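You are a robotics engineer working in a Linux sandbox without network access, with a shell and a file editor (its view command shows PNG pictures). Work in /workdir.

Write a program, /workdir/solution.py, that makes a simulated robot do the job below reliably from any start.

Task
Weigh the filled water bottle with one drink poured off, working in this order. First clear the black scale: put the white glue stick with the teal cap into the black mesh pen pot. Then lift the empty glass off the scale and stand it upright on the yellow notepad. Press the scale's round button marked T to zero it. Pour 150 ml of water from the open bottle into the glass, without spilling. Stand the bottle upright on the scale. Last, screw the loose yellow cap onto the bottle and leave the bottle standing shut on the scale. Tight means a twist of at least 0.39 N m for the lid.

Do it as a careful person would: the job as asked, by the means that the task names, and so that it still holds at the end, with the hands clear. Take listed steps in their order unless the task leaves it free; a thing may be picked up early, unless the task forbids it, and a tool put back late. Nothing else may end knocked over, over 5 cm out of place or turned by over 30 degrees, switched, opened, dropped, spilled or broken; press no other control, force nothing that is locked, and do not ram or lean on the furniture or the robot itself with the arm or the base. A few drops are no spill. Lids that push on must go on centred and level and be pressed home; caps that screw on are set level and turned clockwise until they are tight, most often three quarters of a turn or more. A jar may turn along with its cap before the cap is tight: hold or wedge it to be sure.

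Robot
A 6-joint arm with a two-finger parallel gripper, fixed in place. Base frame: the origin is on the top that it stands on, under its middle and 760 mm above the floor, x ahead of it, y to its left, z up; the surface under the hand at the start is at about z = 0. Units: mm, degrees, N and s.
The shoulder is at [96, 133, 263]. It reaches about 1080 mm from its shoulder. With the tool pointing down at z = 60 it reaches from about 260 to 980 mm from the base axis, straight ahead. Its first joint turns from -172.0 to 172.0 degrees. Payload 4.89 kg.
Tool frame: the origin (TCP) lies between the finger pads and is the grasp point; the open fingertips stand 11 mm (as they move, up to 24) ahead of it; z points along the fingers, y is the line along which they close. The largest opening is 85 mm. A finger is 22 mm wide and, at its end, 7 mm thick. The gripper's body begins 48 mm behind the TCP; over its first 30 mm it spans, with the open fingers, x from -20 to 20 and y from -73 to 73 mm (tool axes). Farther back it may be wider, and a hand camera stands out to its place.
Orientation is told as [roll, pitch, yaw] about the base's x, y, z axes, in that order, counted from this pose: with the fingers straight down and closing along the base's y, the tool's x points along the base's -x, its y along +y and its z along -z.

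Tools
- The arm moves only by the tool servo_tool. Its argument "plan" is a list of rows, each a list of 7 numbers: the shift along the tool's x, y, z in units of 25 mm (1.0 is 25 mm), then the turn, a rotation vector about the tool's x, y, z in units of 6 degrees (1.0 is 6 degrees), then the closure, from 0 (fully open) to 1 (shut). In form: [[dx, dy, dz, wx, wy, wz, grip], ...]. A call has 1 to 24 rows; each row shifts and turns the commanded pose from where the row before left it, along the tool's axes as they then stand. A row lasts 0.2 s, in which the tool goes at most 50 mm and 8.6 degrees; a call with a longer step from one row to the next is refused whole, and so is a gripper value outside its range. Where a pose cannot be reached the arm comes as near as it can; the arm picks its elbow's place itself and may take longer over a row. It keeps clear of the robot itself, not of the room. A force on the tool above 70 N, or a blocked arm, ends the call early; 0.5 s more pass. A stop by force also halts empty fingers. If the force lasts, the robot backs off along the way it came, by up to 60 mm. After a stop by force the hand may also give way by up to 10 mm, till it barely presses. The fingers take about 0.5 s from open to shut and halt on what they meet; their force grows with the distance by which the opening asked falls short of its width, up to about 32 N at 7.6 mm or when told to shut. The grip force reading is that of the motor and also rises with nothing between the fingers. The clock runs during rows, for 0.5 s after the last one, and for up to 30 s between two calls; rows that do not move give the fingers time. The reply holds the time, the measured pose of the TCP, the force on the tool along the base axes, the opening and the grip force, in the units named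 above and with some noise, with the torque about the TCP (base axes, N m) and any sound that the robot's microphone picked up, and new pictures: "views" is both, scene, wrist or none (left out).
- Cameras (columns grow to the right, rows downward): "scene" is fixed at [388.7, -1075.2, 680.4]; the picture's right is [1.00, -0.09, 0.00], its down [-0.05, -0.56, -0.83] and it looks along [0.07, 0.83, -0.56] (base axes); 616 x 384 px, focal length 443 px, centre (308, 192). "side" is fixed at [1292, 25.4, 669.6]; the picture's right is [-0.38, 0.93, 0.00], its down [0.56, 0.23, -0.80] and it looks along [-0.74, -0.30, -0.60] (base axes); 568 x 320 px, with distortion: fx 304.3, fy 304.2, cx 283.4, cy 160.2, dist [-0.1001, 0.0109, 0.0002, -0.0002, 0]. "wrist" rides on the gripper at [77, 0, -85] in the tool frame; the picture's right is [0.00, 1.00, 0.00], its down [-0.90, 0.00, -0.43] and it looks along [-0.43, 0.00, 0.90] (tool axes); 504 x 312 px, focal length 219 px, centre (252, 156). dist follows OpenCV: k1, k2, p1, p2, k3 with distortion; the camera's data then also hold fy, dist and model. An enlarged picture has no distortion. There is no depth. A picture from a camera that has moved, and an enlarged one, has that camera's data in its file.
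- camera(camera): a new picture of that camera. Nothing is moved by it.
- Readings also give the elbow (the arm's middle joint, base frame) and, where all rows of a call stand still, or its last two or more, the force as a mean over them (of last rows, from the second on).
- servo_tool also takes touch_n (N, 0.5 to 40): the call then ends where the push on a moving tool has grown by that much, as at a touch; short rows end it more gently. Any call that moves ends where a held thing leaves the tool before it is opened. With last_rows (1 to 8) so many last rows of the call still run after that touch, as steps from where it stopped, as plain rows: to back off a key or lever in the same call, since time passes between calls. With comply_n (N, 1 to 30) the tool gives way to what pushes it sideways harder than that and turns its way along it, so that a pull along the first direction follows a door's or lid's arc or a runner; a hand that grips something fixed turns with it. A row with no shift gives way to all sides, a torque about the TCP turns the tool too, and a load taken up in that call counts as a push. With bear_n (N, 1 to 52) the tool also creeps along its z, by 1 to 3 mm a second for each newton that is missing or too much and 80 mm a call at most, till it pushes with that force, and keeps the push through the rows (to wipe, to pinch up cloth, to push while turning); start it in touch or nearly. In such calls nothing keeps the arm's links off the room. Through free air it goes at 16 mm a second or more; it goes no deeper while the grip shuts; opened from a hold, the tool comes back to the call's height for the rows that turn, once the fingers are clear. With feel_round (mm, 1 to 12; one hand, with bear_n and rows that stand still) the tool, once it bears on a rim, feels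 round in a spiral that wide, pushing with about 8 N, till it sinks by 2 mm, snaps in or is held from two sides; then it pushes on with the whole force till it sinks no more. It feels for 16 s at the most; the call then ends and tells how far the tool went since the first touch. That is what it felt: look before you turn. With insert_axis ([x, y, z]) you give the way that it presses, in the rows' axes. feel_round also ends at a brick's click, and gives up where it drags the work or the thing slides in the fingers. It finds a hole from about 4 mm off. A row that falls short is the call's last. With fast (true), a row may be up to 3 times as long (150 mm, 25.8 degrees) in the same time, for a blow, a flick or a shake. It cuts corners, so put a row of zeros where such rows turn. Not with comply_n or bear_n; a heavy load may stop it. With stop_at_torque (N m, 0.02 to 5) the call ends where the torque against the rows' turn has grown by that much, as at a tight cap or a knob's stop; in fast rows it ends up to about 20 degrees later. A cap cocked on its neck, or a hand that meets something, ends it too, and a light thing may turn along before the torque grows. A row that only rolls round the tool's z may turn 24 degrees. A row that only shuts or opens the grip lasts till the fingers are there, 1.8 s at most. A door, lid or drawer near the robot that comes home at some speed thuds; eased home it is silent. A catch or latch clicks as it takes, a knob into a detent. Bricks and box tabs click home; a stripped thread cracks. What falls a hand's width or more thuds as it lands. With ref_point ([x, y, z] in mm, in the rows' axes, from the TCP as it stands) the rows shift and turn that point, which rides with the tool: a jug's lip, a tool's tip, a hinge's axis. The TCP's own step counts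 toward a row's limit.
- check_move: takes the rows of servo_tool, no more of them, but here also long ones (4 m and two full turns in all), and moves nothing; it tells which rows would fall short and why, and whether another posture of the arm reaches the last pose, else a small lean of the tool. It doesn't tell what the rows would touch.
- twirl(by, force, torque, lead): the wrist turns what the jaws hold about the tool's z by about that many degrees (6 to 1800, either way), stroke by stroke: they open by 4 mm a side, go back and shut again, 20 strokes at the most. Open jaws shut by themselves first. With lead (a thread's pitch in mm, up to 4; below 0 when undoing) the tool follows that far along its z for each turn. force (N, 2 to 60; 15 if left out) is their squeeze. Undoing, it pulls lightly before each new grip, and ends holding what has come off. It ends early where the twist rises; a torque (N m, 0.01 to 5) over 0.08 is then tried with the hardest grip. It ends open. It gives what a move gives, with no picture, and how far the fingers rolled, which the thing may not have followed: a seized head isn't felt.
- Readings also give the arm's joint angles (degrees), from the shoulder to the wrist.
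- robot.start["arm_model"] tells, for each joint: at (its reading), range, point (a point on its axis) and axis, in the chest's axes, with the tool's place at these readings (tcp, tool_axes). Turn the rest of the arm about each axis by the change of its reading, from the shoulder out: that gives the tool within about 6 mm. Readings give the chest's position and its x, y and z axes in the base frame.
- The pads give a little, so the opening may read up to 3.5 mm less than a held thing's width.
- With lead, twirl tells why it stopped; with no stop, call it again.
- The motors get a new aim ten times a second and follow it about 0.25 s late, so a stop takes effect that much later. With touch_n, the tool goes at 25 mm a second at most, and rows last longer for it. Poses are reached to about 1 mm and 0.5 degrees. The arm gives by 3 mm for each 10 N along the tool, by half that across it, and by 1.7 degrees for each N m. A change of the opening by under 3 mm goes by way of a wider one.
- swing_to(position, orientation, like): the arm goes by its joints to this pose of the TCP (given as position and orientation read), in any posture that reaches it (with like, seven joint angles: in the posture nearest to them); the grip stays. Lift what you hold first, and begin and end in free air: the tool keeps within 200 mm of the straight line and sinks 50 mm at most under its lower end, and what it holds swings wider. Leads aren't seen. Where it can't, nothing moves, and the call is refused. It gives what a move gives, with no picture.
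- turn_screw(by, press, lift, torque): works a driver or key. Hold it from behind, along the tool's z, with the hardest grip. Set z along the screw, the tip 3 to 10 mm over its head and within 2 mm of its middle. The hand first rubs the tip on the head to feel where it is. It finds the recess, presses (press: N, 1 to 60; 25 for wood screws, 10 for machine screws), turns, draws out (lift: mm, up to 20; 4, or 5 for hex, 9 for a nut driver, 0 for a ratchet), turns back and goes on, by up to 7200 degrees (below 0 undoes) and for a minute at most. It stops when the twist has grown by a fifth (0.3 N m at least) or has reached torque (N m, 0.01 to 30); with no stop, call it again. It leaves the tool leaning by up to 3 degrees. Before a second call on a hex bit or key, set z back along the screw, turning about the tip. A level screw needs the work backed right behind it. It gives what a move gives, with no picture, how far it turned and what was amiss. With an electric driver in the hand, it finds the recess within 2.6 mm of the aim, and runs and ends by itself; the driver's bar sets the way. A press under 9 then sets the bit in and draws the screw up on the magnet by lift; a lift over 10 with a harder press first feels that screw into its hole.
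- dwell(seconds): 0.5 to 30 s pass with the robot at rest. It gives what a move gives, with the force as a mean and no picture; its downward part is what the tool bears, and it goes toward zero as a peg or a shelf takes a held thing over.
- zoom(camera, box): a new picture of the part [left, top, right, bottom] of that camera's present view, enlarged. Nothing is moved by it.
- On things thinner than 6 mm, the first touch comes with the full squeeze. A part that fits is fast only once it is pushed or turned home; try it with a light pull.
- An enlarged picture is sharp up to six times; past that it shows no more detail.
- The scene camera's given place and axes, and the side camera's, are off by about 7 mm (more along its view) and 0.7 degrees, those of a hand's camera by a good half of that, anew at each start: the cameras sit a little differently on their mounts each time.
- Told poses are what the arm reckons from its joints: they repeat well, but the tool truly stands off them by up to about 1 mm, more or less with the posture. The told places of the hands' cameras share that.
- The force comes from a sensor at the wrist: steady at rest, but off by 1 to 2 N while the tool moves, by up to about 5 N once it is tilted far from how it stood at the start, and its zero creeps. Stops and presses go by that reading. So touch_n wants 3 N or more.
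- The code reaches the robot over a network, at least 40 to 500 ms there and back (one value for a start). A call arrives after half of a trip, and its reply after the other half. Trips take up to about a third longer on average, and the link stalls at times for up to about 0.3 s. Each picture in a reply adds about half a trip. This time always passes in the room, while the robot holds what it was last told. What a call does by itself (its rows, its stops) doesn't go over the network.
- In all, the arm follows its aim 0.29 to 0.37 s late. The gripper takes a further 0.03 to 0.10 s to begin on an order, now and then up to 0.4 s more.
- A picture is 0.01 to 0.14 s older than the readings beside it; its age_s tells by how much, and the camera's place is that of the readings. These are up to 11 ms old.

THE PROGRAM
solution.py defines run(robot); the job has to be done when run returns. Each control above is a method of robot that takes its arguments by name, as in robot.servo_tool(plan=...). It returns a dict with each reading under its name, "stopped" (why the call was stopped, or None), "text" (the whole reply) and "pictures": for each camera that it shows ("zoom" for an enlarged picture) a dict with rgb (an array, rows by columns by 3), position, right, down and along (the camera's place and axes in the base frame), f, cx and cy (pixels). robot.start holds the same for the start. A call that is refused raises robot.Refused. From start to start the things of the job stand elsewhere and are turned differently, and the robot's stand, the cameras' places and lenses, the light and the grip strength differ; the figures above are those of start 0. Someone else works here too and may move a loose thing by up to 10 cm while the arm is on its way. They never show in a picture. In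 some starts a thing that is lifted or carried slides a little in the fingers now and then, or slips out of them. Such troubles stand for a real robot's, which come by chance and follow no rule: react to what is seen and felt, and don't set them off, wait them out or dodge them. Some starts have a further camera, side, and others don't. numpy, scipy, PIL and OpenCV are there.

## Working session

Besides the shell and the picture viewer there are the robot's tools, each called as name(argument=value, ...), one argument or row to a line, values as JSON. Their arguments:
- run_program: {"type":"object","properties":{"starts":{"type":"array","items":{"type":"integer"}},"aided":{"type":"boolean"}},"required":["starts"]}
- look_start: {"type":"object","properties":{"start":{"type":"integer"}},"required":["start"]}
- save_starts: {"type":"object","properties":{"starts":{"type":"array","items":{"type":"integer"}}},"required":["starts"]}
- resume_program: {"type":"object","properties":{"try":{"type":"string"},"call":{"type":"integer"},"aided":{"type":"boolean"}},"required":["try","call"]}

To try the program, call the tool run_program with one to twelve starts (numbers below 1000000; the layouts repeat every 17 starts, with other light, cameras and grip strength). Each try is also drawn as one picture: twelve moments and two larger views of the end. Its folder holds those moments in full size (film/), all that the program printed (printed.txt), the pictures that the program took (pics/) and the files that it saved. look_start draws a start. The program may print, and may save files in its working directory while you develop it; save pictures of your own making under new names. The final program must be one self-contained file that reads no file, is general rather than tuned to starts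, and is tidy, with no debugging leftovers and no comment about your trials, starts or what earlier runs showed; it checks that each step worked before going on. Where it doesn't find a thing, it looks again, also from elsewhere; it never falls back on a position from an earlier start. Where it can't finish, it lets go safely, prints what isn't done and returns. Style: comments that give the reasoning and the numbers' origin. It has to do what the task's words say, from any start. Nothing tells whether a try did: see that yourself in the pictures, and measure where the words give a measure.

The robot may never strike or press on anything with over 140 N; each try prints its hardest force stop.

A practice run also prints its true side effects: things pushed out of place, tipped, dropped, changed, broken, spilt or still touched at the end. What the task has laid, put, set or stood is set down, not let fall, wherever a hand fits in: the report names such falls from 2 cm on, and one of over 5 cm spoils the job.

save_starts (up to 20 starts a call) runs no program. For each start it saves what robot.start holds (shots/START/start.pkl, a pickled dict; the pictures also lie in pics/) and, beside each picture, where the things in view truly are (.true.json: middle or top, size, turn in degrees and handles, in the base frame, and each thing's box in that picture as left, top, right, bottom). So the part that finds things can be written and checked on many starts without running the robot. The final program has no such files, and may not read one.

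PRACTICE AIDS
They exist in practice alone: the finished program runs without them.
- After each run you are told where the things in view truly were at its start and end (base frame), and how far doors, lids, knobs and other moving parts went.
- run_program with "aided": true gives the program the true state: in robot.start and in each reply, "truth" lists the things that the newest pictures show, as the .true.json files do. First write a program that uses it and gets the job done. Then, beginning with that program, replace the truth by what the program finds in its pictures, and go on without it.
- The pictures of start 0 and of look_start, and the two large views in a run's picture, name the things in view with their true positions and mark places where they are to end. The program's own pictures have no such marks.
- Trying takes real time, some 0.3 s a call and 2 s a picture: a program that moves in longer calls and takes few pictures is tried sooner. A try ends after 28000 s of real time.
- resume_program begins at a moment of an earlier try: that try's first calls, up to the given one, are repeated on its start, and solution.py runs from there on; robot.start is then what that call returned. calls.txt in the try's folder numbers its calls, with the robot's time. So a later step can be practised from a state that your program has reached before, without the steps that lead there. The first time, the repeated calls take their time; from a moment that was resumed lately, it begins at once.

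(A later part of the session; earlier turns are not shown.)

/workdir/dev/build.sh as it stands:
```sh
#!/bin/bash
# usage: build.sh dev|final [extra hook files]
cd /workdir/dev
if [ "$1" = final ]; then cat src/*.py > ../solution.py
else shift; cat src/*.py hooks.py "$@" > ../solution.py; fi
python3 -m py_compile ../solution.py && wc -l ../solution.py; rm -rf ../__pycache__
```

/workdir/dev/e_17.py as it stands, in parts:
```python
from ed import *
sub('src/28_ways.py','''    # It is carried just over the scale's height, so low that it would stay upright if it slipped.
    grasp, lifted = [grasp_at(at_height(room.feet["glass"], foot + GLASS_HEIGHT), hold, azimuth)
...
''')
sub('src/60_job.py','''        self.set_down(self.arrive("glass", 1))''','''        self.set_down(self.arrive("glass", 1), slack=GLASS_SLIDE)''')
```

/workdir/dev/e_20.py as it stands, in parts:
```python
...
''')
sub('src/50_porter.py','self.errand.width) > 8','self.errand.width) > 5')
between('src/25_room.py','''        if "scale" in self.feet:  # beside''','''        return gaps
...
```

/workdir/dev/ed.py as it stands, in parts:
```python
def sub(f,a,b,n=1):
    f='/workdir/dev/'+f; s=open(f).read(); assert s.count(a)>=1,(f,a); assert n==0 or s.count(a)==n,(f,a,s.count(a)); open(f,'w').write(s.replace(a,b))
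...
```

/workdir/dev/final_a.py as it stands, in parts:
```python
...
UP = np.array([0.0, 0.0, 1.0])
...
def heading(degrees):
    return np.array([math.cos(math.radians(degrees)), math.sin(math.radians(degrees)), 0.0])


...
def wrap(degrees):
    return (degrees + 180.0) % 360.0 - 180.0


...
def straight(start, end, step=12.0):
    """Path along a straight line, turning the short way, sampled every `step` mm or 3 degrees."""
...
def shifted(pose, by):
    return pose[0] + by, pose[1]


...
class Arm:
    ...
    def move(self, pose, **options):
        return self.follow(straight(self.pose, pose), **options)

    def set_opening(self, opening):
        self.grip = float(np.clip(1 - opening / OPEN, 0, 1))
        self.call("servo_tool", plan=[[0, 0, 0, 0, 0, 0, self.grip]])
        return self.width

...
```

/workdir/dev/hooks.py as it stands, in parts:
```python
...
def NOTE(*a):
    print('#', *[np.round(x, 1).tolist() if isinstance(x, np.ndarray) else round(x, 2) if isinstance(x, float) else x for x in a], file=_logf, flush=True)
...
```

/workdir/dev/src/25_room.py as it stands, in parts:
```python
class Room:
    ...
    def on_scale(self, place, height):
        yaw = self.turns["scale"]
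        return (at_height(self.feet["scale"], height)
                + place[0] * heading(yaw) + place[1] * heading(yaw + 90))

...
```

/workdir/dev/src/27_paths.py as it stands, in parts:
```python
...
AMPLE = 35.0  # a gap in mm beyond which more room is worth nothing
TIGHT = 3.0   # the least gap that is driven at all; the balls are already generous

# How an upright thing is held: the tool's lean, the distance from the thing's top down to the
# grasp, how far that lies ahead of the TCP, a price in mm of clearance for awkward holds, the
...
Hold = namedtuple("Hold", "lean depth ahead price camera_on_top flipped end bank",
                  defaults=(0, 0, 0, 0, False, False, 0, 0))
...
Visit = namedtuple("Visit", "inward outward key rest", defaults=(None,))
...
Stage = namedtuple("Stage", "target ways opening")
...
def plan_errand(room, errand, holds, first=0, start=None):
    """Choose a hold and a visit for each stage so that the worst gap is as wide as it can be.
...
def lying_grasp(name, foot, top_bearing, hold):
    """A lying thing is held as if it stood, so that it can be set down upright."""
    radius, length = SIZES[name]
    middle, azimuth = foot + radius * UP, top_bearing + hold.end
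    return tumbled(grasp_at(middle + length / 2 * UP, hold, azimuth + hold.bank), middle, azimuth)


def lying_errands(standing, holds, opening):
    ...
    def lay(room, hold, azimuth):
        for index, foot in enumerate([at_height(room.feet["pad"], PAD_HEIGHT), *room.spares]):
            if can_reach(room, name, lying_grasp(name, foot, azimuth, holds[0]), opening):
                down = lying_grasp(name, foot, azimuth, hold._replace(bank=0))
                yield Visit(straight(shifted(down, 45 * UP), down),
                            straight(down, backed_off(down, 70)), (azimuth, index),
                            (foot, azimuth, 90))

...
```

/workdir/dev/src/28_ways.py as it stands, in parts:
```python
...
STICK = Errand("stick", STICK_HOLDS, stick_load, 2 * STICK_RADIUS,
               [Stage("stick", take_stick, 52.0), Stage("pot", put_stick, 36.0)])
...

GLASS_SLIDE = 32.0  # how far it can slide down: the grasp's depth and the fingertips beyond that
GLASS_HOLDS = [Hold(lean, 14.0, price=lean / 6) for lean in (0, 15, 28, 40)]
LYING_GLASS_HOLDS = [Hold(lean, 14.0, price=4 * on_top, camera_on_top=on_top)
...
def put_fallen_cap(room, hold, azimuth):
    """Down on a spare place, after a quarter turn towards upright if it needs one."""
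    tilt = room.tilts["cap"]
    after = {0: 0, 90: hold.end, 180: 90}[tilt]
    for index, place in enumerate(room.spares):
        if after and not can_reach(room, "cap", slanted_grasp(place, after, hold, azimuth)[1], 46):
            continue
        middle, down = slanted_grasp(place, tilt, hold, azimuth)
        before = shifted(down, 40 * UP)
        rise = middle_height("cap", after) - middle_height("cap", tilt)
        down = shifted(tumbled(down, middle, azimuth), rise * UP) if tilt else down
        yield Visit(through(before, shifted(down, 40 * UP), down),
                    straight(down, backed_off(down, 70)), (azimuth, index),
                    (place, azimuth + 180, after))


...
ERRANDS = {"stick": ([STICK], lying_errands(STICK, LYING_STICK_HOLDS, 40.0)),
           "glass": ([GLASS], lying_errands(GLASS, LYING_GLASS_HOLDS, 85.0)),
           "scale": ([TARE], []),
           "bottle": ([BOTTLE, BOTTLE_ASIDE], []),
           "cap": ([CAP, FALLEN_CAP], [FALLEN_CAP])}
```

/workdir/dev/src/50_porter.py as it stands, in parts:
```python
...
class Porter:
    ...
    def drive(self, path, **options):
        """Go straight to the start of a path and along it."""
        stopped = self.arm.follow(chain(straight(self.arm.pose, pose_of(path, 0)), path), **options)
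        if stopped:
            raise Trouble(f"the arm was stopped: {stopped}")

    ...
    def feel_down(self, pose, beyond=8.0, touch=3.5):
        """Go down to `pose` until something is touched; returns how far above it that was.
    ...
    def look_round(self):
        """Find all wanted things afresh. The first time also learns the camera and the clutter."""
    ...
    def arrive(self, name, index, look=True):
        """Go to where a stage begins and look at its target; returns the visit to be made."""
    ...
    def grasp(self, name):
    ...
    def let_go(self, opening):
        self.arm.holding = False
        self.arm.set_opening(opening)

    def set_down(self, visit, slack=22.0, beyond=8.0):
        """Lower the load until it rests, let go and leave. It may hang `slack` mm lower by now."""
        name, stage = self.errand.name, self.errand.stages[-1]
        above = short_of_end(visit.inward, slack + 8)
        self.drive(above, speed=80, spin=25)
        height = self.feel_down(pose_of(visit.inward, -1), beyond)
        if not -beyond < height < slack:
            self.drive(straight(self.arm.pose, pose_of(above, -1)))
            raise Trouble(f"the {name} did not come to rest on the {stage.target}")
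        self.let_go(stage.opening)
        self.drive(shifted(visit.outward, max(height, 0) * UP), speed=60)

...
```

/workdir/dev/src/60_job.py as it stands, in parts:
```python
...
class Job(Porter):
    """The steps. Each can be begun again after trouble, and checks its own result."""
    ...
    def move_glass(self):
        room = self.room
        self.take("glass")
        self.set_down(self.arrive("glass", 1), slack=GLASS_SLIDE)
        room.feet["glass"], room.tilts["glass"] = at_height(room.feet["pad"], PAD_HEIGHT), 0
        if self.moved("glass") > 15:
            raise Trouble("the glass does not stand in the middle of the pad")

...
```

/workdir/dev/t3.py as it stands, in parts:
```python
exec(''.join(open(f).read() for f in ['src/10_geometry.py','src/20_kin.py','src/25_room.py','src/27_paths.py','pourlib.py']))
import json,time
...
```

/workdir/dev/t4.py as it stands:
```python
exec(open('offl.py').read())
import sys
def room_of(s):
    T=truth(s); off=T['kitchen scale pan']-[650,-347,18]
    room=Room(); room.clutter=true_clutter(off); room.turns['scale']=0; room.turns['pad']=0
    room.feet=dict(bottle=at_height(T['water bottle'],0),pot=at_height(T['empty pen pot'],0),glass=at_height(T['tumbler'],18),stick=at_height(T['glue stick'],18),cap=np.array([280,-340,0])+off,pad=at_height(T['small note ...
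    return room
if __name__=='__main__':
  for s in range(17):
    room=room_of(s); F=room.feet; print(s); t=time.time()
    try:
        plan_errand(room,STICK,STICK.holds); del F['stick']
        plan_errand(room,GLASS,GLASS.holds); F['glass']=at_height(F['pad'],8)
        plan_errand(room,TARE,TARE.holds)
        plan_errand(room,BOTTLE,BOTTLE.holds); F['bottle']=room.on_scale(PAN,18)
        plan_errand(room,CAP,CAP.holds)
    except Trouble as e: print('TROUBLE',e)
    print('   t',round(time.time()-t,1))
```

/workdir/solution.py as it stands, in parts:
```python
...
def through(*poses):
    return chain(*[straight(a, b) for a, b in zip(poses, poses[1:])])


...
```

resume_program(
  try="033_start211",
  call=288,
  aided=true,
)

```text
start 211: the program ran to its end; ended at 602 s after 83 calls; force stops 0; side effects: none; picture: runs/037_start211/film.png
truly, at the start (base frame, mm): glue stick middle [683.0, -389.0, 67.0], turned -39.0 degrees; empty pen pot middle [924.0, -375.0, 49.0], turned -180.0 degrees; tumbler middle [610.0, -379.0, 64.0], turned 83.0 degrees; small notepad middle [875.0, -135.0, 4.0], turned 3.0 degrees; kitchen scale tare button middle [705.0, -451.0, 19.0], slid to -0.0 (shut 0.0, open 2.0); water bottle middle [360.0, -368.0, 107.0], turned 141.0 degrees; kitchen scale pan top [650.0, -347.0, 18.0], turned 0.0 degrees; purple flower stamp middle [421.0, -8.0, 26.0], turned 75.0 degrees; thank you stamp middle [465.0, -120.0, 35.0], turned -27.0 degrees; blue moon stamp middle [369.0, 8.0, 26.0], turned 50.0 degrees; stamp tray middle [370.0, 0.0, 9.0], turned 0.0 degrees; orange sun stamp middle [317.0, -8.0, 26.0], turned 25.0 degrees; well done stamp middle [460.0, -190.0, 35.0], turned 14.0 degrees
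truly, at the end (base frame, mm): glue stick middle [925.0, -377.0, 53.0], turned 34.0 degrees; empty pen pot middle [924.0, -374.0, 49.0], turned -180.0 degrees; tumbler middle [610.0, -379.0, 64.0], turned 83.0 degrees; small notepad middle [875.0, -135.0, 4.0], turned 3.0 degrees; kitchen scale tare button middle [705.0, -451.0, 19.0], slid to -0.0 (shut 0.0, open 2.0); water bottle middle [360.0, -368.0, 107.0], turned 141.0 degrees; kitchen scale pan top [650.0, -347.0, 18.0], turned 0.0 degrees; sticky notes middle [1000.0, -185.0, 5.0], turned -17.0 degrees; kitchen scale middle [650.0, -365.0, 9.0], turned 0.0 degrees; spray bottle trigger middle [1172.0, -102.0, 225.0], turned to -0.0 degrees (shut 0.0, open 20.0); sponge middle [1150.0, -190.0, 16.0]; blank sheet middle [675.0, -85.0, 0.0], its own corners [[570.0, -233.0, 0.0], [780.0, -234.0, 0.0], [780.0, 63.0, 0.0], [570.0, 63.0, 0.0]], 100% lying open; spray bottle middle [1190.0, -70.0, 135.0], turned 60.0 degrees; desk lamp middle [1031.0, 50.0, 228.0], turned -55.0 degrees
truly, parts that move: kitchen scale tare button slides from 0 (shut) to 2 (open) mm: -0 at the start, -0 to -0 on the way, -0 at the end; spray bottle trigger turns from 0 (shut) to 20 (open) degrees: -0 at the start, -0 to -0 on the way, -0 at the end
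Not done: the glass onto the notepad; zeroing the scale; pouring 150 ml; the bottle onto the scale; screwing the cap tight
```

```bash
cd /workdir/dev; cat > x11.py <<'EOF'
# lays the stick against the scale's edge, for practising the recovery
import random as _random
def dev_lay(self):
    arm, room = self.arm, self.room
    rng = _random.Random(round(float(arm.robot.start['pictures']['scene']['position'][0]) * 100))
    sides = [((-109, rng.uniform(-40, 40)), 0), ((rng.uniform(-25, 25), 133), -90)]
    rng.shuffle(sides)
    for place, to in sides:
        foot = room.on_scale(place, 0)
        def lay(room, hold, azimuth):
            if abs(wrap(azimuth - to)) == 90:
                down = lying_grasp('stick', foot + 1 * UP, azimuth, hold)
                down = shifted(down, 0 * UP)
                yield Visit(straight(shifted(down, 60 * UP), shifted(down, 25 * UP)), straight(shifted(down, 25 * UP), shifted(down, 80 * UP)), azimuth, down)
        e = STICK._replace(holds=[Hold(55, 2, 20, 0, t) for t in (False, True)], stages=[STICK.stages[0], Stage('spare', lay, 30.0)])
        keep = ERRANDS['stick']; ERRANDS['stick'] = ([e], keep[1])
        try:
            if not plan_errand(room, e, e.holds): continue
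            self.grasp('stick'); visit = self.arrive('stick', 1, look=False)
        finally: ERRANDS['stick'] = keep
        self.drive(visit.inward, speed=60); self.feel_down(visit.rest); self.let_go(29)
        arm.move(shifted(arm.pose, 18 * UP), speed=30); arm.move(shifted(arm.pose, 16 * heading(to)), speed=15, touch_n=3); arm.set_opening(45)
        arm.move(shifted(arm.pose, 80 * UP), speed=60)
        NOTE('INJECT', foot, to); room.upset.add('stick'); room.feet['stick'], room.turns['stick'] = foot, None
        self.errand = None
        self.look_round(); return
_stow = Job.stow_stick; _LAID = []
def stow_stick(self):
    if not _LAID: _LAID.append(1); dev_lay(self)
    _stow(self)
Job.stow_stick = stow_stick
_att = Job.attempt
Job.attempt = lambda self, step: step.__name__ in ('stow_stick',) and _att(self, step)
ATTEMPTS = 3
EOF
./build.sh dev x11.py
```

```text
2127 ../solution.py
```

run_program(
  starts=[1,3,7,12],
  aided=true,
)

```text
start 1: the program ran to its end; ended at 267 s after 130 calls; force stops 0; side effects: none; picture: runs/038_start1/film.png
truly, at the start (base frame, mm): glue stick middle [582.0, -413.0, 67.0], turned -108.0 degrees; empty pen pot middle [949.0, -427.0, 49.0], turned 53.0 degrees; tumbler middle [613.0, -329.0, 64.0], turned -73.0 degrees; small notepad middle [875.0, -135.0, 4.0], turned 3.0 degrees; kitchen scale tare button middle [705.0, -451.0, 19.0], slid to -0.0 (shut 0.0, open 2.0); water bottle middle [314.0, -426.0, 107.0], turned 149.0 degrees; kitchen scale pan top [650.0, -347.0, 18.0], turned 0.0 degrees; lid middle [280.0, -340.0, 7.0], turned 0.0 degrees
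truly, at the end (base frame, mm): glue stick middle [947.0, -424.0, 53.0], turned -168.0 degrees; empty pen pot middle [949.0, -427.0, 49.0], turned 53.0 degrees; tumbler middle [613.0, -329.0, 64.0], turned -74.0 degrees; small notepad middle [875.0, -135.0, 4.0], turned 3.0 degrees; kitchen scale tare button middle [705.0, -452.0, 19.0], slid to -0.0 (shut 0.0, open 2.0); water bottle middle [314.0, -426.0, 107.0], turned 149.0 degrees; kitchen scale pan top [650.0, -347.0, 18.0], turned 0.0 degrees; kitchen scale middle [650.0, -365.0, 9.0], turned 0.0 degrees; sticky notes middle [1000.0, -185.0, 5.0], turned -17.0 degrees; sponge middle [1150.0, -190.0, 16.0]; spray bottle trigger middle [1172.0, -102.0, 225.0], turned to -0.0 degrees (shut 0.0, open 20.0); blank sheet middle [675.0, -85.0, 0.0], its own corners [[570.0, -233.0, 0.0], [780.0, -234.0, 0.0], [781.0, 63.0, 0.0], [571.0, 64.0, 0.0]], 100% lying open
truly, parts that move: kitchen scale tare button slides from 0 (shut) to 2 (open) mm: -0 at the start, -0 to -0 on the way, -0 at the end; spray bottle trigger turns from 0 (shut) to 20 (open) degrees: -0 at the start, -0 to -0 on the way, -0 at the end
Not done: the glass onto the notepad; zeroing the scale; pouring 150 ml; the bottle onto the scale; screwing the cap tight

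start 3: the program ran to its end; ended at 266 s after 129 calls; force stops 0; side effects: none; picture: runs/038_start3/film.png
truly, at the start (base frame, mm): glue stick middle [611.0, -272.0, 67.0], turned 7.0 degrees; empty pen pot middle [997.0, -387.0, 49.0], turned 0.0 degrees; tumbler middle [622.0, -353.0, 64.0], turned 97.0 degrees; small notepad middle [875.0, -135.0, 4.0], turned 3.0 degrees; kitchen scale tare button middle [705.0, -451.0, 19.0], slid to -0.0 (shut 0.0, open 2.0); water bottle middle [174.0, -397.0, 107.0], turned 89.0 degrees; kitchen scale pan top [650.0, -347.0, 18.0], turned 0.0 degrees
truly, at the end (base frame, mm): glue stick middle [989.0, -382.0, 53.0], turned 60.0 degrees; empty pen pot middle [997.0, -387.0, 49.0], turned 0.0 degrees; tumbler middle [622.0, -353.0, 64.0], turned 96.0 degrees; small notepad middle [875.0, -135.0, 4.0], turned 3.0 degrees; kitchen scale tare button middle [705.0, -452.0, 19.0], slid to -0.0 (shut 0.0, open 2.0); water bottle middle [174.0, -397.0, 107.0], turned 89.0 degrees; kitchen scale pan top [650.0, -348.0, 18.0], turned 0.0 degrees; sticky notes middle [1000.0, -185.0, 5.0], turned -17.0 degrees; spray bottle trigger middle [1172.0, -102.0, 225.0], turned to -0.0 degrees (shut 0.0, open 20.0); sponge middle [1150.0, -190.0, 16.0]; kitchen scale middle [650.0, -366.0, 9.0], turned 0.0 degrees; spray bottle middle [1190.0, -70.0, 135.0], turned 60.0 degrees; blank sheet middle [675.0, -85.0, 0.0], its own corners [[570.0, -233.0, 0.0], [780.0, -234.0, 0.0], [780.0, 63.0, 0.0], [570.0, 64.0, 0.0]], 100% lying open
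truly, parts that move: kitchen scale tare button slides from 0 (shut) to 2 (open) mm: -0 at the start, -0 to -0 on the way, -0 at the end; spray bottle trigger turns from 0 (shut) to 20 (open) degrees: -0 at the start, -0 to -0 on the way, -0 at the end
Not done: the glass onto the notepad; zeroing the scale; pouring 150 ml; the bottle onto the scale; screwing the cap tight

start 7: the program ran to its end; ended at 306 s after 133 calls; force stops 0; side effects: none; picture: runs/038_start7/film.png
truly, at the start (base frame, mm): glue stick middle [683.0, -389.0, 67.0], turned -39.0 degrees; empty pen pot middle [924.0, -375.0, 49.0], turned -179.0 degrees; tumbler middle [610.0, -379.0, 64.0], turned 84.0 degrees; small notepad middle [875.0, -135.0, 4.0], turned 3.0 degrees; kitchen scale tare button middle [705.0, -451.0, 19.0], slid to -0.0 (shut 0.0, open 2.0); water bottle middle [360.0, -368.0, 107.0], turned 141.0 degrees; kitchen scale pan top [650.0, -347.0, 18.0], turned 0.0 degrees
truly, at the end (base frame, mm): glue stick middle [918.0, -366.0, 53.0], turned 61.0 degrees; empty pen pot middle [923.0, -374.0, 49.0], turned -180.0 degrees; tumbler middle [611.0, -379.0, 64.0], turned 83.0 degrees; small notepad middle [875.0, -135.0, 4.0], turned 3.0 degrees; kitchen scale tare button middle [705.0, -451.0, 19.0], slid to -0.0 (shut 0.0, open 2.0); water bottle middle [360.0, -368.0, 107.0], turned 141.0 degrees; kitchen scale pan top [651.0, -347.0, 18.0], turned 0.0 degrees; sticky notes middle [1000.0, -185.0, 5.0], turned -17.0 degrees; kitchen scale middle [651.0, -365.0, 9.0], turned 0.0 degrees; spray bottle trigger middle [1172.0, -102.0, 225.0], turned to -0.0 degrees (shut 0.0, open 20.0); sponge middle [1150.0, -190.0, 16.0];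 blank sheet middle [675.0, -85.0, 0.0], its own corners [[570.0, -233.0, 0.0], [780.0, -234.0, 0.0], [780.0, 63.0, 0.0], [570.0, 63.0, 0.0]], 100% lying open; spray bottle middle [1190.0, -70.0, 135.0], turned 60.0 degrees; desk lamp middle [1031.0, 50.0, 228.0], turned -55.0 degrees
truly, parts that move: kitchen scale tare button slides from 0 (shut) to 2 (open) mm: -0 at the start, -0 to -0 on the way, -0 at the end; spray bottle trigger turns from 0 (shut) to 20 (open) degrees: -0 at the start, -0 to -0 on the way, -0 at the end
Not done: the glass onto the notepad; zeroing the scale; pouring 150 ml; the bottle onto the scale; screwing the cap tight

start 12: the program ran to its end; ended at 266 s after 132 calls; force stops 0; side effects: none; picture: runs/038_start12/film.png
truly, at the start (base frame, mm): glue stick middle [699.0, -387.0, 67.0], turned 37.0 degrees; empty pen pot middle [901.0, -438.0, 49.0], turned 16.0 degrees; tumbler middle [608.0, -382.0, 64.0], turned 152.0 degrees; small notepad middle [875.0, -135.0, 4.0], turned 3.0 degrees; kitchen scale tare button middle [705.0, -451.0, 19.0], slid to -0.0 (shut 0.0, open 2.0); water bottle middle [394.0, -463.0, 107.0], turned 140.0 degrees; kitchen scale pan top [650.0, -347.0, 18.0], turned 0.0 degrees; lid middle [280.0, -340.0, 7.0], turned 0.0 degrees
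truly, at the end (base frame, mm): glue stick middle [889.0, -452.0, 53.0], turned -126.0 degrees; empty pen pot middle [899.0, -442.0, 49.0], turned 15.0 degrees; tumbler middle [610.0, -382.0, 64.0], turned 151.0 degrees; small notepad middle [875.0, -135.0, 4.0], turned 3.0 degrees; water bottle middle [394.0, -463.0, 107.0], turned 140.0 degrees; kitchen scale pan top [653.0, -348.0, 18.0], turned -1.0 degrees; kitchen scale middle [652.0, -366.0, 9.0], turned -1.0 degrees; sticky notes middle [1000.0, -185.0, 5.0], turned -17.0 degrees
truly, parts that move: kitchen scale tare button slides from 0 (shut) to 2 (open) mm: -0 at the start, -0 to -0 on the way, -0 at the end
Not done: the glass onto the notepad; zeroing the scale; pouring 150 ml; the bottle onto the scale; screwing the cap tight
```

```bash
cd /workdir/runs; for s in 1 3 7 12; do echo == $s; awk '/INJECT/{p=1} p' 038_start$s/log.txt | grep 'saw stick\|plan\|moved\|TROUBLE\|touch_n=5\|stopped\|touch\b' | cut -c1-200; done
```

```text
== 1
# saw stick [644.0, -230.1, 0.0] belief 1.14 tilt 90 turn 0.54 err [-1.0, -1.1, 2.0]
# plan stick none
# plan stick (90, 48.5, 24.4, 11.0, False, False, 0) [0, (-60, 4)] (array([ 438.40022857, -351.15611429,    0.        ]), -60, 90)
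# saw stick [645.9, -229.8, 0.0] belief 1.62 tilt 90 turn -0.57 err [0.9, -0.8, 2.0]
# saw stick [645.3, -230.1, 0.0] belief 1.64 tilt 90 turn -0.88 err [0.3, -1.1, 2.0]
92 184.8 sv touch_n=5 11 p 645.5,-221.1,35.2 o -21.7,0.2,-1.2 F 0.7,-0.4,-0.4 M 0.03,0.08,-0.01 w 40.0 0.2
100 207.1 sv touch_n=3.5 13 p 438,-350.9,36.6 o 0.1,0.2,-59.8 F 0.5,-1.1,1.3 M 0.17,0.06,0.01 w 24.0 8.4 | stopped in row 9: the force on the tool changed by as much as was asked; the commanded pose n
# touch -0.2
# plan stick (45, 4, 20.0, 0.0, False, False, 0) [0, -30] None
# saw stick [436.6, -351.3, 0.0] belief 1.71 tilt 90 turn -59.93 err [-0.4, -0.3, 5.0]
# saw stick [436.2, -350.4, 0.0] belief 1.68 tilt 90 turn -59.37 err [-0.8, 0.6, 5.0]
111 225.5 sv touch_n=5 11 p 466.1,-400.8,26.4 o -0.2,44.7,-59.5 F -1.7,0.3,-0.5 M -0.01,-0.15,-0.12 w 40.0 0.0
121 253.8 sv touch_n=3.5 14 p 934.3,-418.1,110.5 o 0.3,-44.8,-30.1 F 0.9,-0.7,1.1 M 0.06,0.09,0.01 w 24.8 8.2 | stopped in row 11: the force on the tool changed by as much as was asked; the commanded 
# touch -0.64
== 3
# saw stick [653.2, -231.3, 0.0] belief 1.27 tilt 90 turn 360.9 err [-1.8, -0.3, 4.0]
# plan stick none
# plan stick (90, 48.5, 24.4, 11.0, False, False, 0) [0, (-60, 4)] (array([ 437.05005714, -349.87588571,    0.        ]), -60, 90)
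# saw stick [654.3, -230.5, 0.0] belief 1.72 tilt 90 turn 360.22 err [-0.7, 0.5, 4.0]
# saw stick [654.3, -230.8, 0.0] belief 1.74 tilt 90 turn 360.3 err [-0.7, 0.2, 4.0]
91 182.5 sv touch_n=5 11 p 654.4,-221.7,35 o -22,0.4,0.4 F -1.1,-0.2,1 M 0.08,-0.15,0.05 w 39.6 0.0
99 205.3 sv touch_n=3.5 14 p 437.1,-349.8,36.8 o 0.1,0.2,-60.2 F -0.1,-1,1.1 M 0.14,-0.02,-0.01 w 23.7 10.2 | stopped in row 10: the force on the tool changed by as much as was asked; the commanded po
# touch 0.0
# plan stick (45, 4, 20.0, 0.0, False, False, 0) [0, -30] None
# saw stick [437.4, -350.4, 0.0] belief 1.77 tilt 90 turn -60.04 err [0.4, -0.4, 0.0]
# saw stick [437.8, -350.7, 0.0] belief 1.73 tilt 90 turn -60.08 err [0.8, -0.7, 0.0]
110 223.7 sv touch_n=5 11 p 466.9,-401.4,27.3 o -0.6,45.1,-60.6 F 2.2,-0.8,0.5 M 0.01,0.19,0.14 w 39.6 0.1
120 251.9 sv touch_n=3.5 14 p 975,-373.6,111.2 o -0.1,-44.7,-30.3 F -1.2,-0.2,1.4 M 0.02,-0.16,0.07 w 24.8 10.4 | stopped in row 10: the force on the tool changed by as much as was asked; the commande
# touch 0.06
== 7
# saw stick [540.5, -386.6, 0.0] belief 1.49 tilt 90 turn 89.68 err [-0.5, 0.4, 1.0]
# plan stick none
# plan stick (70, 11.639999999999999, 24.4, 18.133333333333333, True, False, 0) [0, (-110, 0)] (array([ 875.60384, -145.67552,    8.     ]), -110, 90)
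# saw stick [540.9, -385.0, 0.0] belief 1.65 tilt 90 turn 89.85 err [-0.1, 2.0, 1.0]
# saw stick [540.9, -385.2, 0.0] belief 1.53 tilt 90 turn 90.03 err [-0.1, 1.8, 1.0]
93 207.2 sv touch_n=5 11 p 532,-339.3,34.2 o 23.4,-18.6,-97.7 F -0.1,0.8,0.2 M -0.1,-0.01,0 w 39.6 0.0
102 236.4 sv touch_n=3.5 14 p 860.5,-188.3,44.3 o -0.1,-19.8,70 F -0.2,0.6,1 M -0.11,-0.07,-0.02 w 24.4 4.9 | stopped in row 9: the force on the tool changed by as much as was asked; the commanded pos
# touch 0.97
# plan stick (55, 2, 20.0, 1.6666666666666667, False, False, 0) [0, -60] None
# saw stick [877.6, -144.5, 8.0] belief 1.64 tilt 90 turn -109.82 err [-0.4, -0.5, 4.0]
# saw stick [877.8, -144.4, 8.0] belief 1.64 tilt 90 turn -109.65 err [-0.2, -0.4, 4.0]
114 262.5 sv touch_n=5 11 p 858.9,-198.7,36.4 o 0,35.2,-109.4 F -0.8,0.4,0.2 M -0.04,-0.12,-0.06 w 40.0 0.0
124 290.9 sv touch_n=3.5 14 p 910.7,-352.1,110.5 o 0,-55,-60.2 F 0.4,0.4,0.6 M -0.12,-0.03,0 w 24.8 9.7 | stopped in row 10: the force on the tool changed by as much as was asked; the commanded pose n
# touch 0.03
== 12
# saw stick [543.3, -332.4, 0.0] belief 1.52 tilt 90 turn 89.68 err [2.3, -0.4, 0.0]
# plan stick none
# plan stick (90, 29.099999999999998, 24.4, 13.0, False, False, 0) [0, (30, 3)] (array([ 387.07605714, -347.15565714,    0.        ]), 30, 90)
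# saw stick [542.8, -330.3, 0.0] belief 1.62 tilt 90 turn 89.37 err [1.8, 1.7, 0.0]
# saw stick [542.4, -332.4, 0.0] belief 1.52 tilt 90 turn 90.47 err [1.4, -0.4, 0.0]
94 188.2 sv touch_n=5 11 p 532.9,-313.1,34.7 o -21.7,0.2,90.6 F -0.1,0,0.4 M 0.01,0.04,-0.01 w 40.5 0.0
102 209.8 sv touch_n=3.5 14 p 404.2,-337.9,36.5 o 0,-0.1,30 F -0.5,-0.5,1 M 0.04,-0.13,0.01 w 24.5 10.3 | stopped in row 10: the force on the tool changed by as much as was asked; the commanded pose n
# touch -0.3
# plan stick (55, 2, 20.0, 1.6666666666666667, False, False, 0) [0, 40] None
# saw stick [388.0, -344.6, 0.0] belief 1.73 tilt 90 turn 28.94 err [1.0, 0.4, 3.0]
# saw stick [388.2, -345.2, 0.0] belief 1.74 tilt 90 turn 29.12 err [1.2, -0.2, 3.0]
113 227.3 sv touch_n=5 11 p 438.5,-316.8,29.1 o 0,35.2,29.4 F -0.2,-0.3,-1.1 M 0.02,0,0.02 w 40.0 0.1
123 253.3 sv touch_n=3.5 14 p 878.2,-459.2,112 o -0.4,-55.1,40.3 F -0.7,-1.6,1.2 M 0.09,0.03,0.1 w 24.8 7.0 | stopped in row 9: the force on the tool changed by as much as was asked; the commanded pos
# touch 1.53
#   moved glue stick [891.0, -449.0, 54.0] -> [889.0, -452.0, 53.0] tilt 0 yaw -126.0
#   moved empty pen pot [901.0, -438.0, 49.0] -> [899.0, -442.0, 49.0] tilt 0 yaw 15.0
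```

```bash
cd /workdir/dev; timeout 550 python3 t4.py > t4.new6 2>&1; grep -c . t4.new6; grep TROUBLE t4.new6; diff <(grep '#' t4.new5) <(grep '#' t4.new6) | grep '^[<>]' | cut -c1-130 | head -50
```

```text
119
<    # glass (0, 14.0, 0) 0 0 0 [-40, -20] [141, 80] [(35, 118)]
>    # glass (0, 14.0, 0) 0 0 0 [-40, -20] [141, 80] [(35, 128)]
<    # glass (15, 14.0, 0) 0 0 0 [-50, 0] [87, 37] [(35, 134)]
>    # glass (15, 14.0, 0) 0 0 0 [-50, 0] [87, 35] [(35, 128)]
<    # glass (0, 14.0, 0) 0 0 0 [-50, -30] [92, 60] [(35, 118)]
>    # glass (0, 14.0, 0) 0 0 0 [-50, -30] [92, 60] [(35, 128)]
<    # glass (15, 14.0, 0) 0 0 0 [-50, 0] [139, 37] [(35, 134)]
>    # glass (15, 14.0, 0) 0 0 0 [-50, 0] [139, 35] [(35, 128)]
<    # glass (15, 14.0, 0) 0 0 0 [-40, 0] [139, 37] [(35, 134)]
>    # glass (15, 14.0, 0) 0 0 0 [-40, 0] [139, 35] [(35, 128)]
<    # glass (15, 14.0, 0) 0 0 0 [40, 40] [41, 42] [(35, 134)]
>    # glass (15, 14.0, 0) 0 0 0 [40, 40] [41, 42] [(35, 128)]
<    # glass (15, 14.0, 0) 0 0 0 [-70, 0] [38, 37] [(35, 134)]
>    # glass (15, 14.0, 0) 0 0 0 [-70, 0] [38, 35] [(35, 128)]
<    # glass (15, 14.0, 0) 0 0 0 [-70, 0] [38, 37] [(35, 134)]
>    # glass (15, 14.0, 0) 0 0 0 [-70, 0] [38, 35] [(35, 128)]
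<    # glass (15, 14.0, 0) 0 0 0 [-40, -30] [77, 60] [(35, 134)]
>    # glass (15, 14.0, 0) 0 0 0 [-40, -30] [77, 60] [(35, 128)]
<    # glass (15, 14.0, 0) 0 0 0 [110, 100] [35, 40] [(35, 134)]
>    # glass (15, 14.0, 0) 0 0 0 [110, 100] [35, 40] [(35, 128)]
<    # glass (15, 14.0, 0) 0 0 0 [-50, 0] [50, 37] [(35, 134)]
>    # glass (15, 14.0, 0) 0 0 0 [-50, 0] [50, 35] [(35, 128)]
<    # glass (0, 14.0, 0) 0 0 0 [-50, -30] [79, 41] [(35, 118)]
>    # glass (0, 14.0, 0) 0 0 0 [-50, -30] [79, 41] [(35, 128)]
<    # glass (15, 14.0, 0) 0 0 0 [-50, 0] [53, 37] [(35, 134)]
>    # glass (15, 14.0, 0) 0 0 0 [-50, 0] [53, 35] [(35, 128)]
<    # glass (15, 14.0, 0) 0 0 0 [-50, 0] [139, 37] [(35, 134)]
>    # glass (15, 14.0, 0) 0 0 0 [-50, 0] [139, 35] [(35, 128)]
<    # glass (15, 14.0, 0) 0 0 0 [-50, 0] [50, 37] [(35, 134)]
>    # glass (15, 14.0, 0) 0 0 0 [-50, 0] [50, 35] [(35, 128)]
<    # glass (15, 14.0, 0) 0 0 0 [-40, 0] [48, 37] [(35, 134)]
>    # glass (15, 14.0, 0) 0 0 0 [-40, 0] [48, 35] [(35, 128)]
<    # glass (15, 14.0, 0) 0 0 0 [-50, 0] [36, 37] [(35, 134)]
>    # glass (15, 14.0, 0) 0 0 0 [-50, 0] [36, 35] [(35, 128)]
```

```bash
cd /workdir/dev; python3 - <<'EOF'
from ed import *
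sub('src/28_ways.py','''GLASS_SLIDE = 32.0  # how far it can slide down: the grasp's depth and the fingertips beyond that
''','')
sub('src/28_ways.py','GLASS_SLIDE','SLIDE',0)
sub('src/28_ways.py','''        before = shifted(down, 40 * UP)''','''        before = shifted(down, (SLIDE + 10) * UP)''')
sub('src/28_ways.py','''through(before, shifted(down, 40 * UP), down)''','''through(before, shifted(down, (SLIDE + 10) * UP), down)''')
sub('src/27_paths.py','''straight(shifted(down, 45 * UP), down)''','''straight(shifted(down, (SLIDE + 10) * UP), down)''')
sub('src/27_paths.py','''TIGHT = 3.0   # the least gap that is driven at all; the balls are already generous
''','''TIGHT = 3.0   # the least gap that is driven at all; the balls are already generous
SLIDE = 32.0  # how far a thing that is held by its top can slide before it leaves the pads
''')
sub('src/60_job.py',', slack=SLIDE' if False else ', slack=GLASS_SLIDE','')
sub('src/50_porter.py','''    def set_down(self, visit, slack=22.0, beyond=8.0):
        """Lower the load until it rests, let go and leave. It may hang `slack` mm lower by now."""''','''    def set_down(self, visit, beyond=8.0):
        """Lower the load until it rests, let go and leave. It may have slid down by now."""''')
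sub('src/50_porter.py','slack + 8','SLIDE + 8')
sub('src/50_porter.py','< height < slack','< height < SLIDE')
EOF
./build.sh final; python3 lint.py; awk 'length>100' ../solution.py; cp ../solution.py final_b.py; cat summ.py; ./build.sh dev
```

```text
1996 ../solution.py
unused run
unused local cap_load hold
import sys,re,numpy as np
for d in sys.argv[1:]:
    L=open(d.rstrip('/')+'/log.txt').read().split('\n'); print('==',d)
    last=''; errs=[]; bel={}
    for i,l in enumerate(L):
        if re.match(r'\d+ [\d.]+ ',l): last=l
        m=re.match(r'# saw (\w+) .* belief ([\d.]+)(?: tilt \d+ turn \S+)?(?: err \[(.*)\])?',l)
        if m:
            bel[m[1]]=min(bel.get(m[1],9),float(m[2]))
            if m[3]:
                e=np.hypot(*[float(x) for x in m[3].split(',')][:2])
                if e>4.5: print('   ',l[:100],'after',last[:9])
        m=re.match(r'#   moved (.*?) (\[.*?\]) -> (\[.*?\]) tilt (\d+)',l)
        if m and (np.linalg.norm(np.subtract(eval(m[2]),eval(m[3])))>7 or int(m[4])>2): print('   ',l[4:120],'| after',last[:50])
        if re.search('TROUBLE|CRASH|leant|blocked|thud|crack|held thing|feel_round|# weak',l): print('  ',l[:260])
    H=[re.search(r'held (.*?) (\[.*\]) tilt (\d+)',l) for l in L]; seen={}
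    for m in H:
        if m:
            v=np.array(eval(m[2]))
            if m[1] in seen and np.linalg.norm(v-seen[m[1]])>2.5: print('    slid',m[1],seen[m[1]],'->',v,'tilt',m[3])
            seen[m[1]]=v
    print('   touch',*[l.split()[-1] for l in L if l.startswith('# touch')],'| hand',*[l[10:] .replace(' ','/') for l in L if l.startswith('# in hand')],'| belief',*['%s %.2f'%(k[:3],v) for k,v in bel.items()])
    tw=[re.search(r' F (\S+) M \S+,(\S+) w',l) for l in L if ' sv  2 p' in l]
    print('   twist',*[m[2] for m in tw if float(m[1].split(',')[2])>30],'| dw',*[l.split(' F ')[1].split()[0].split(',')[2] for l in L if 'dw seconds=1 ' in l][::1],'|',last[:10])
2093 ../solution.py
```

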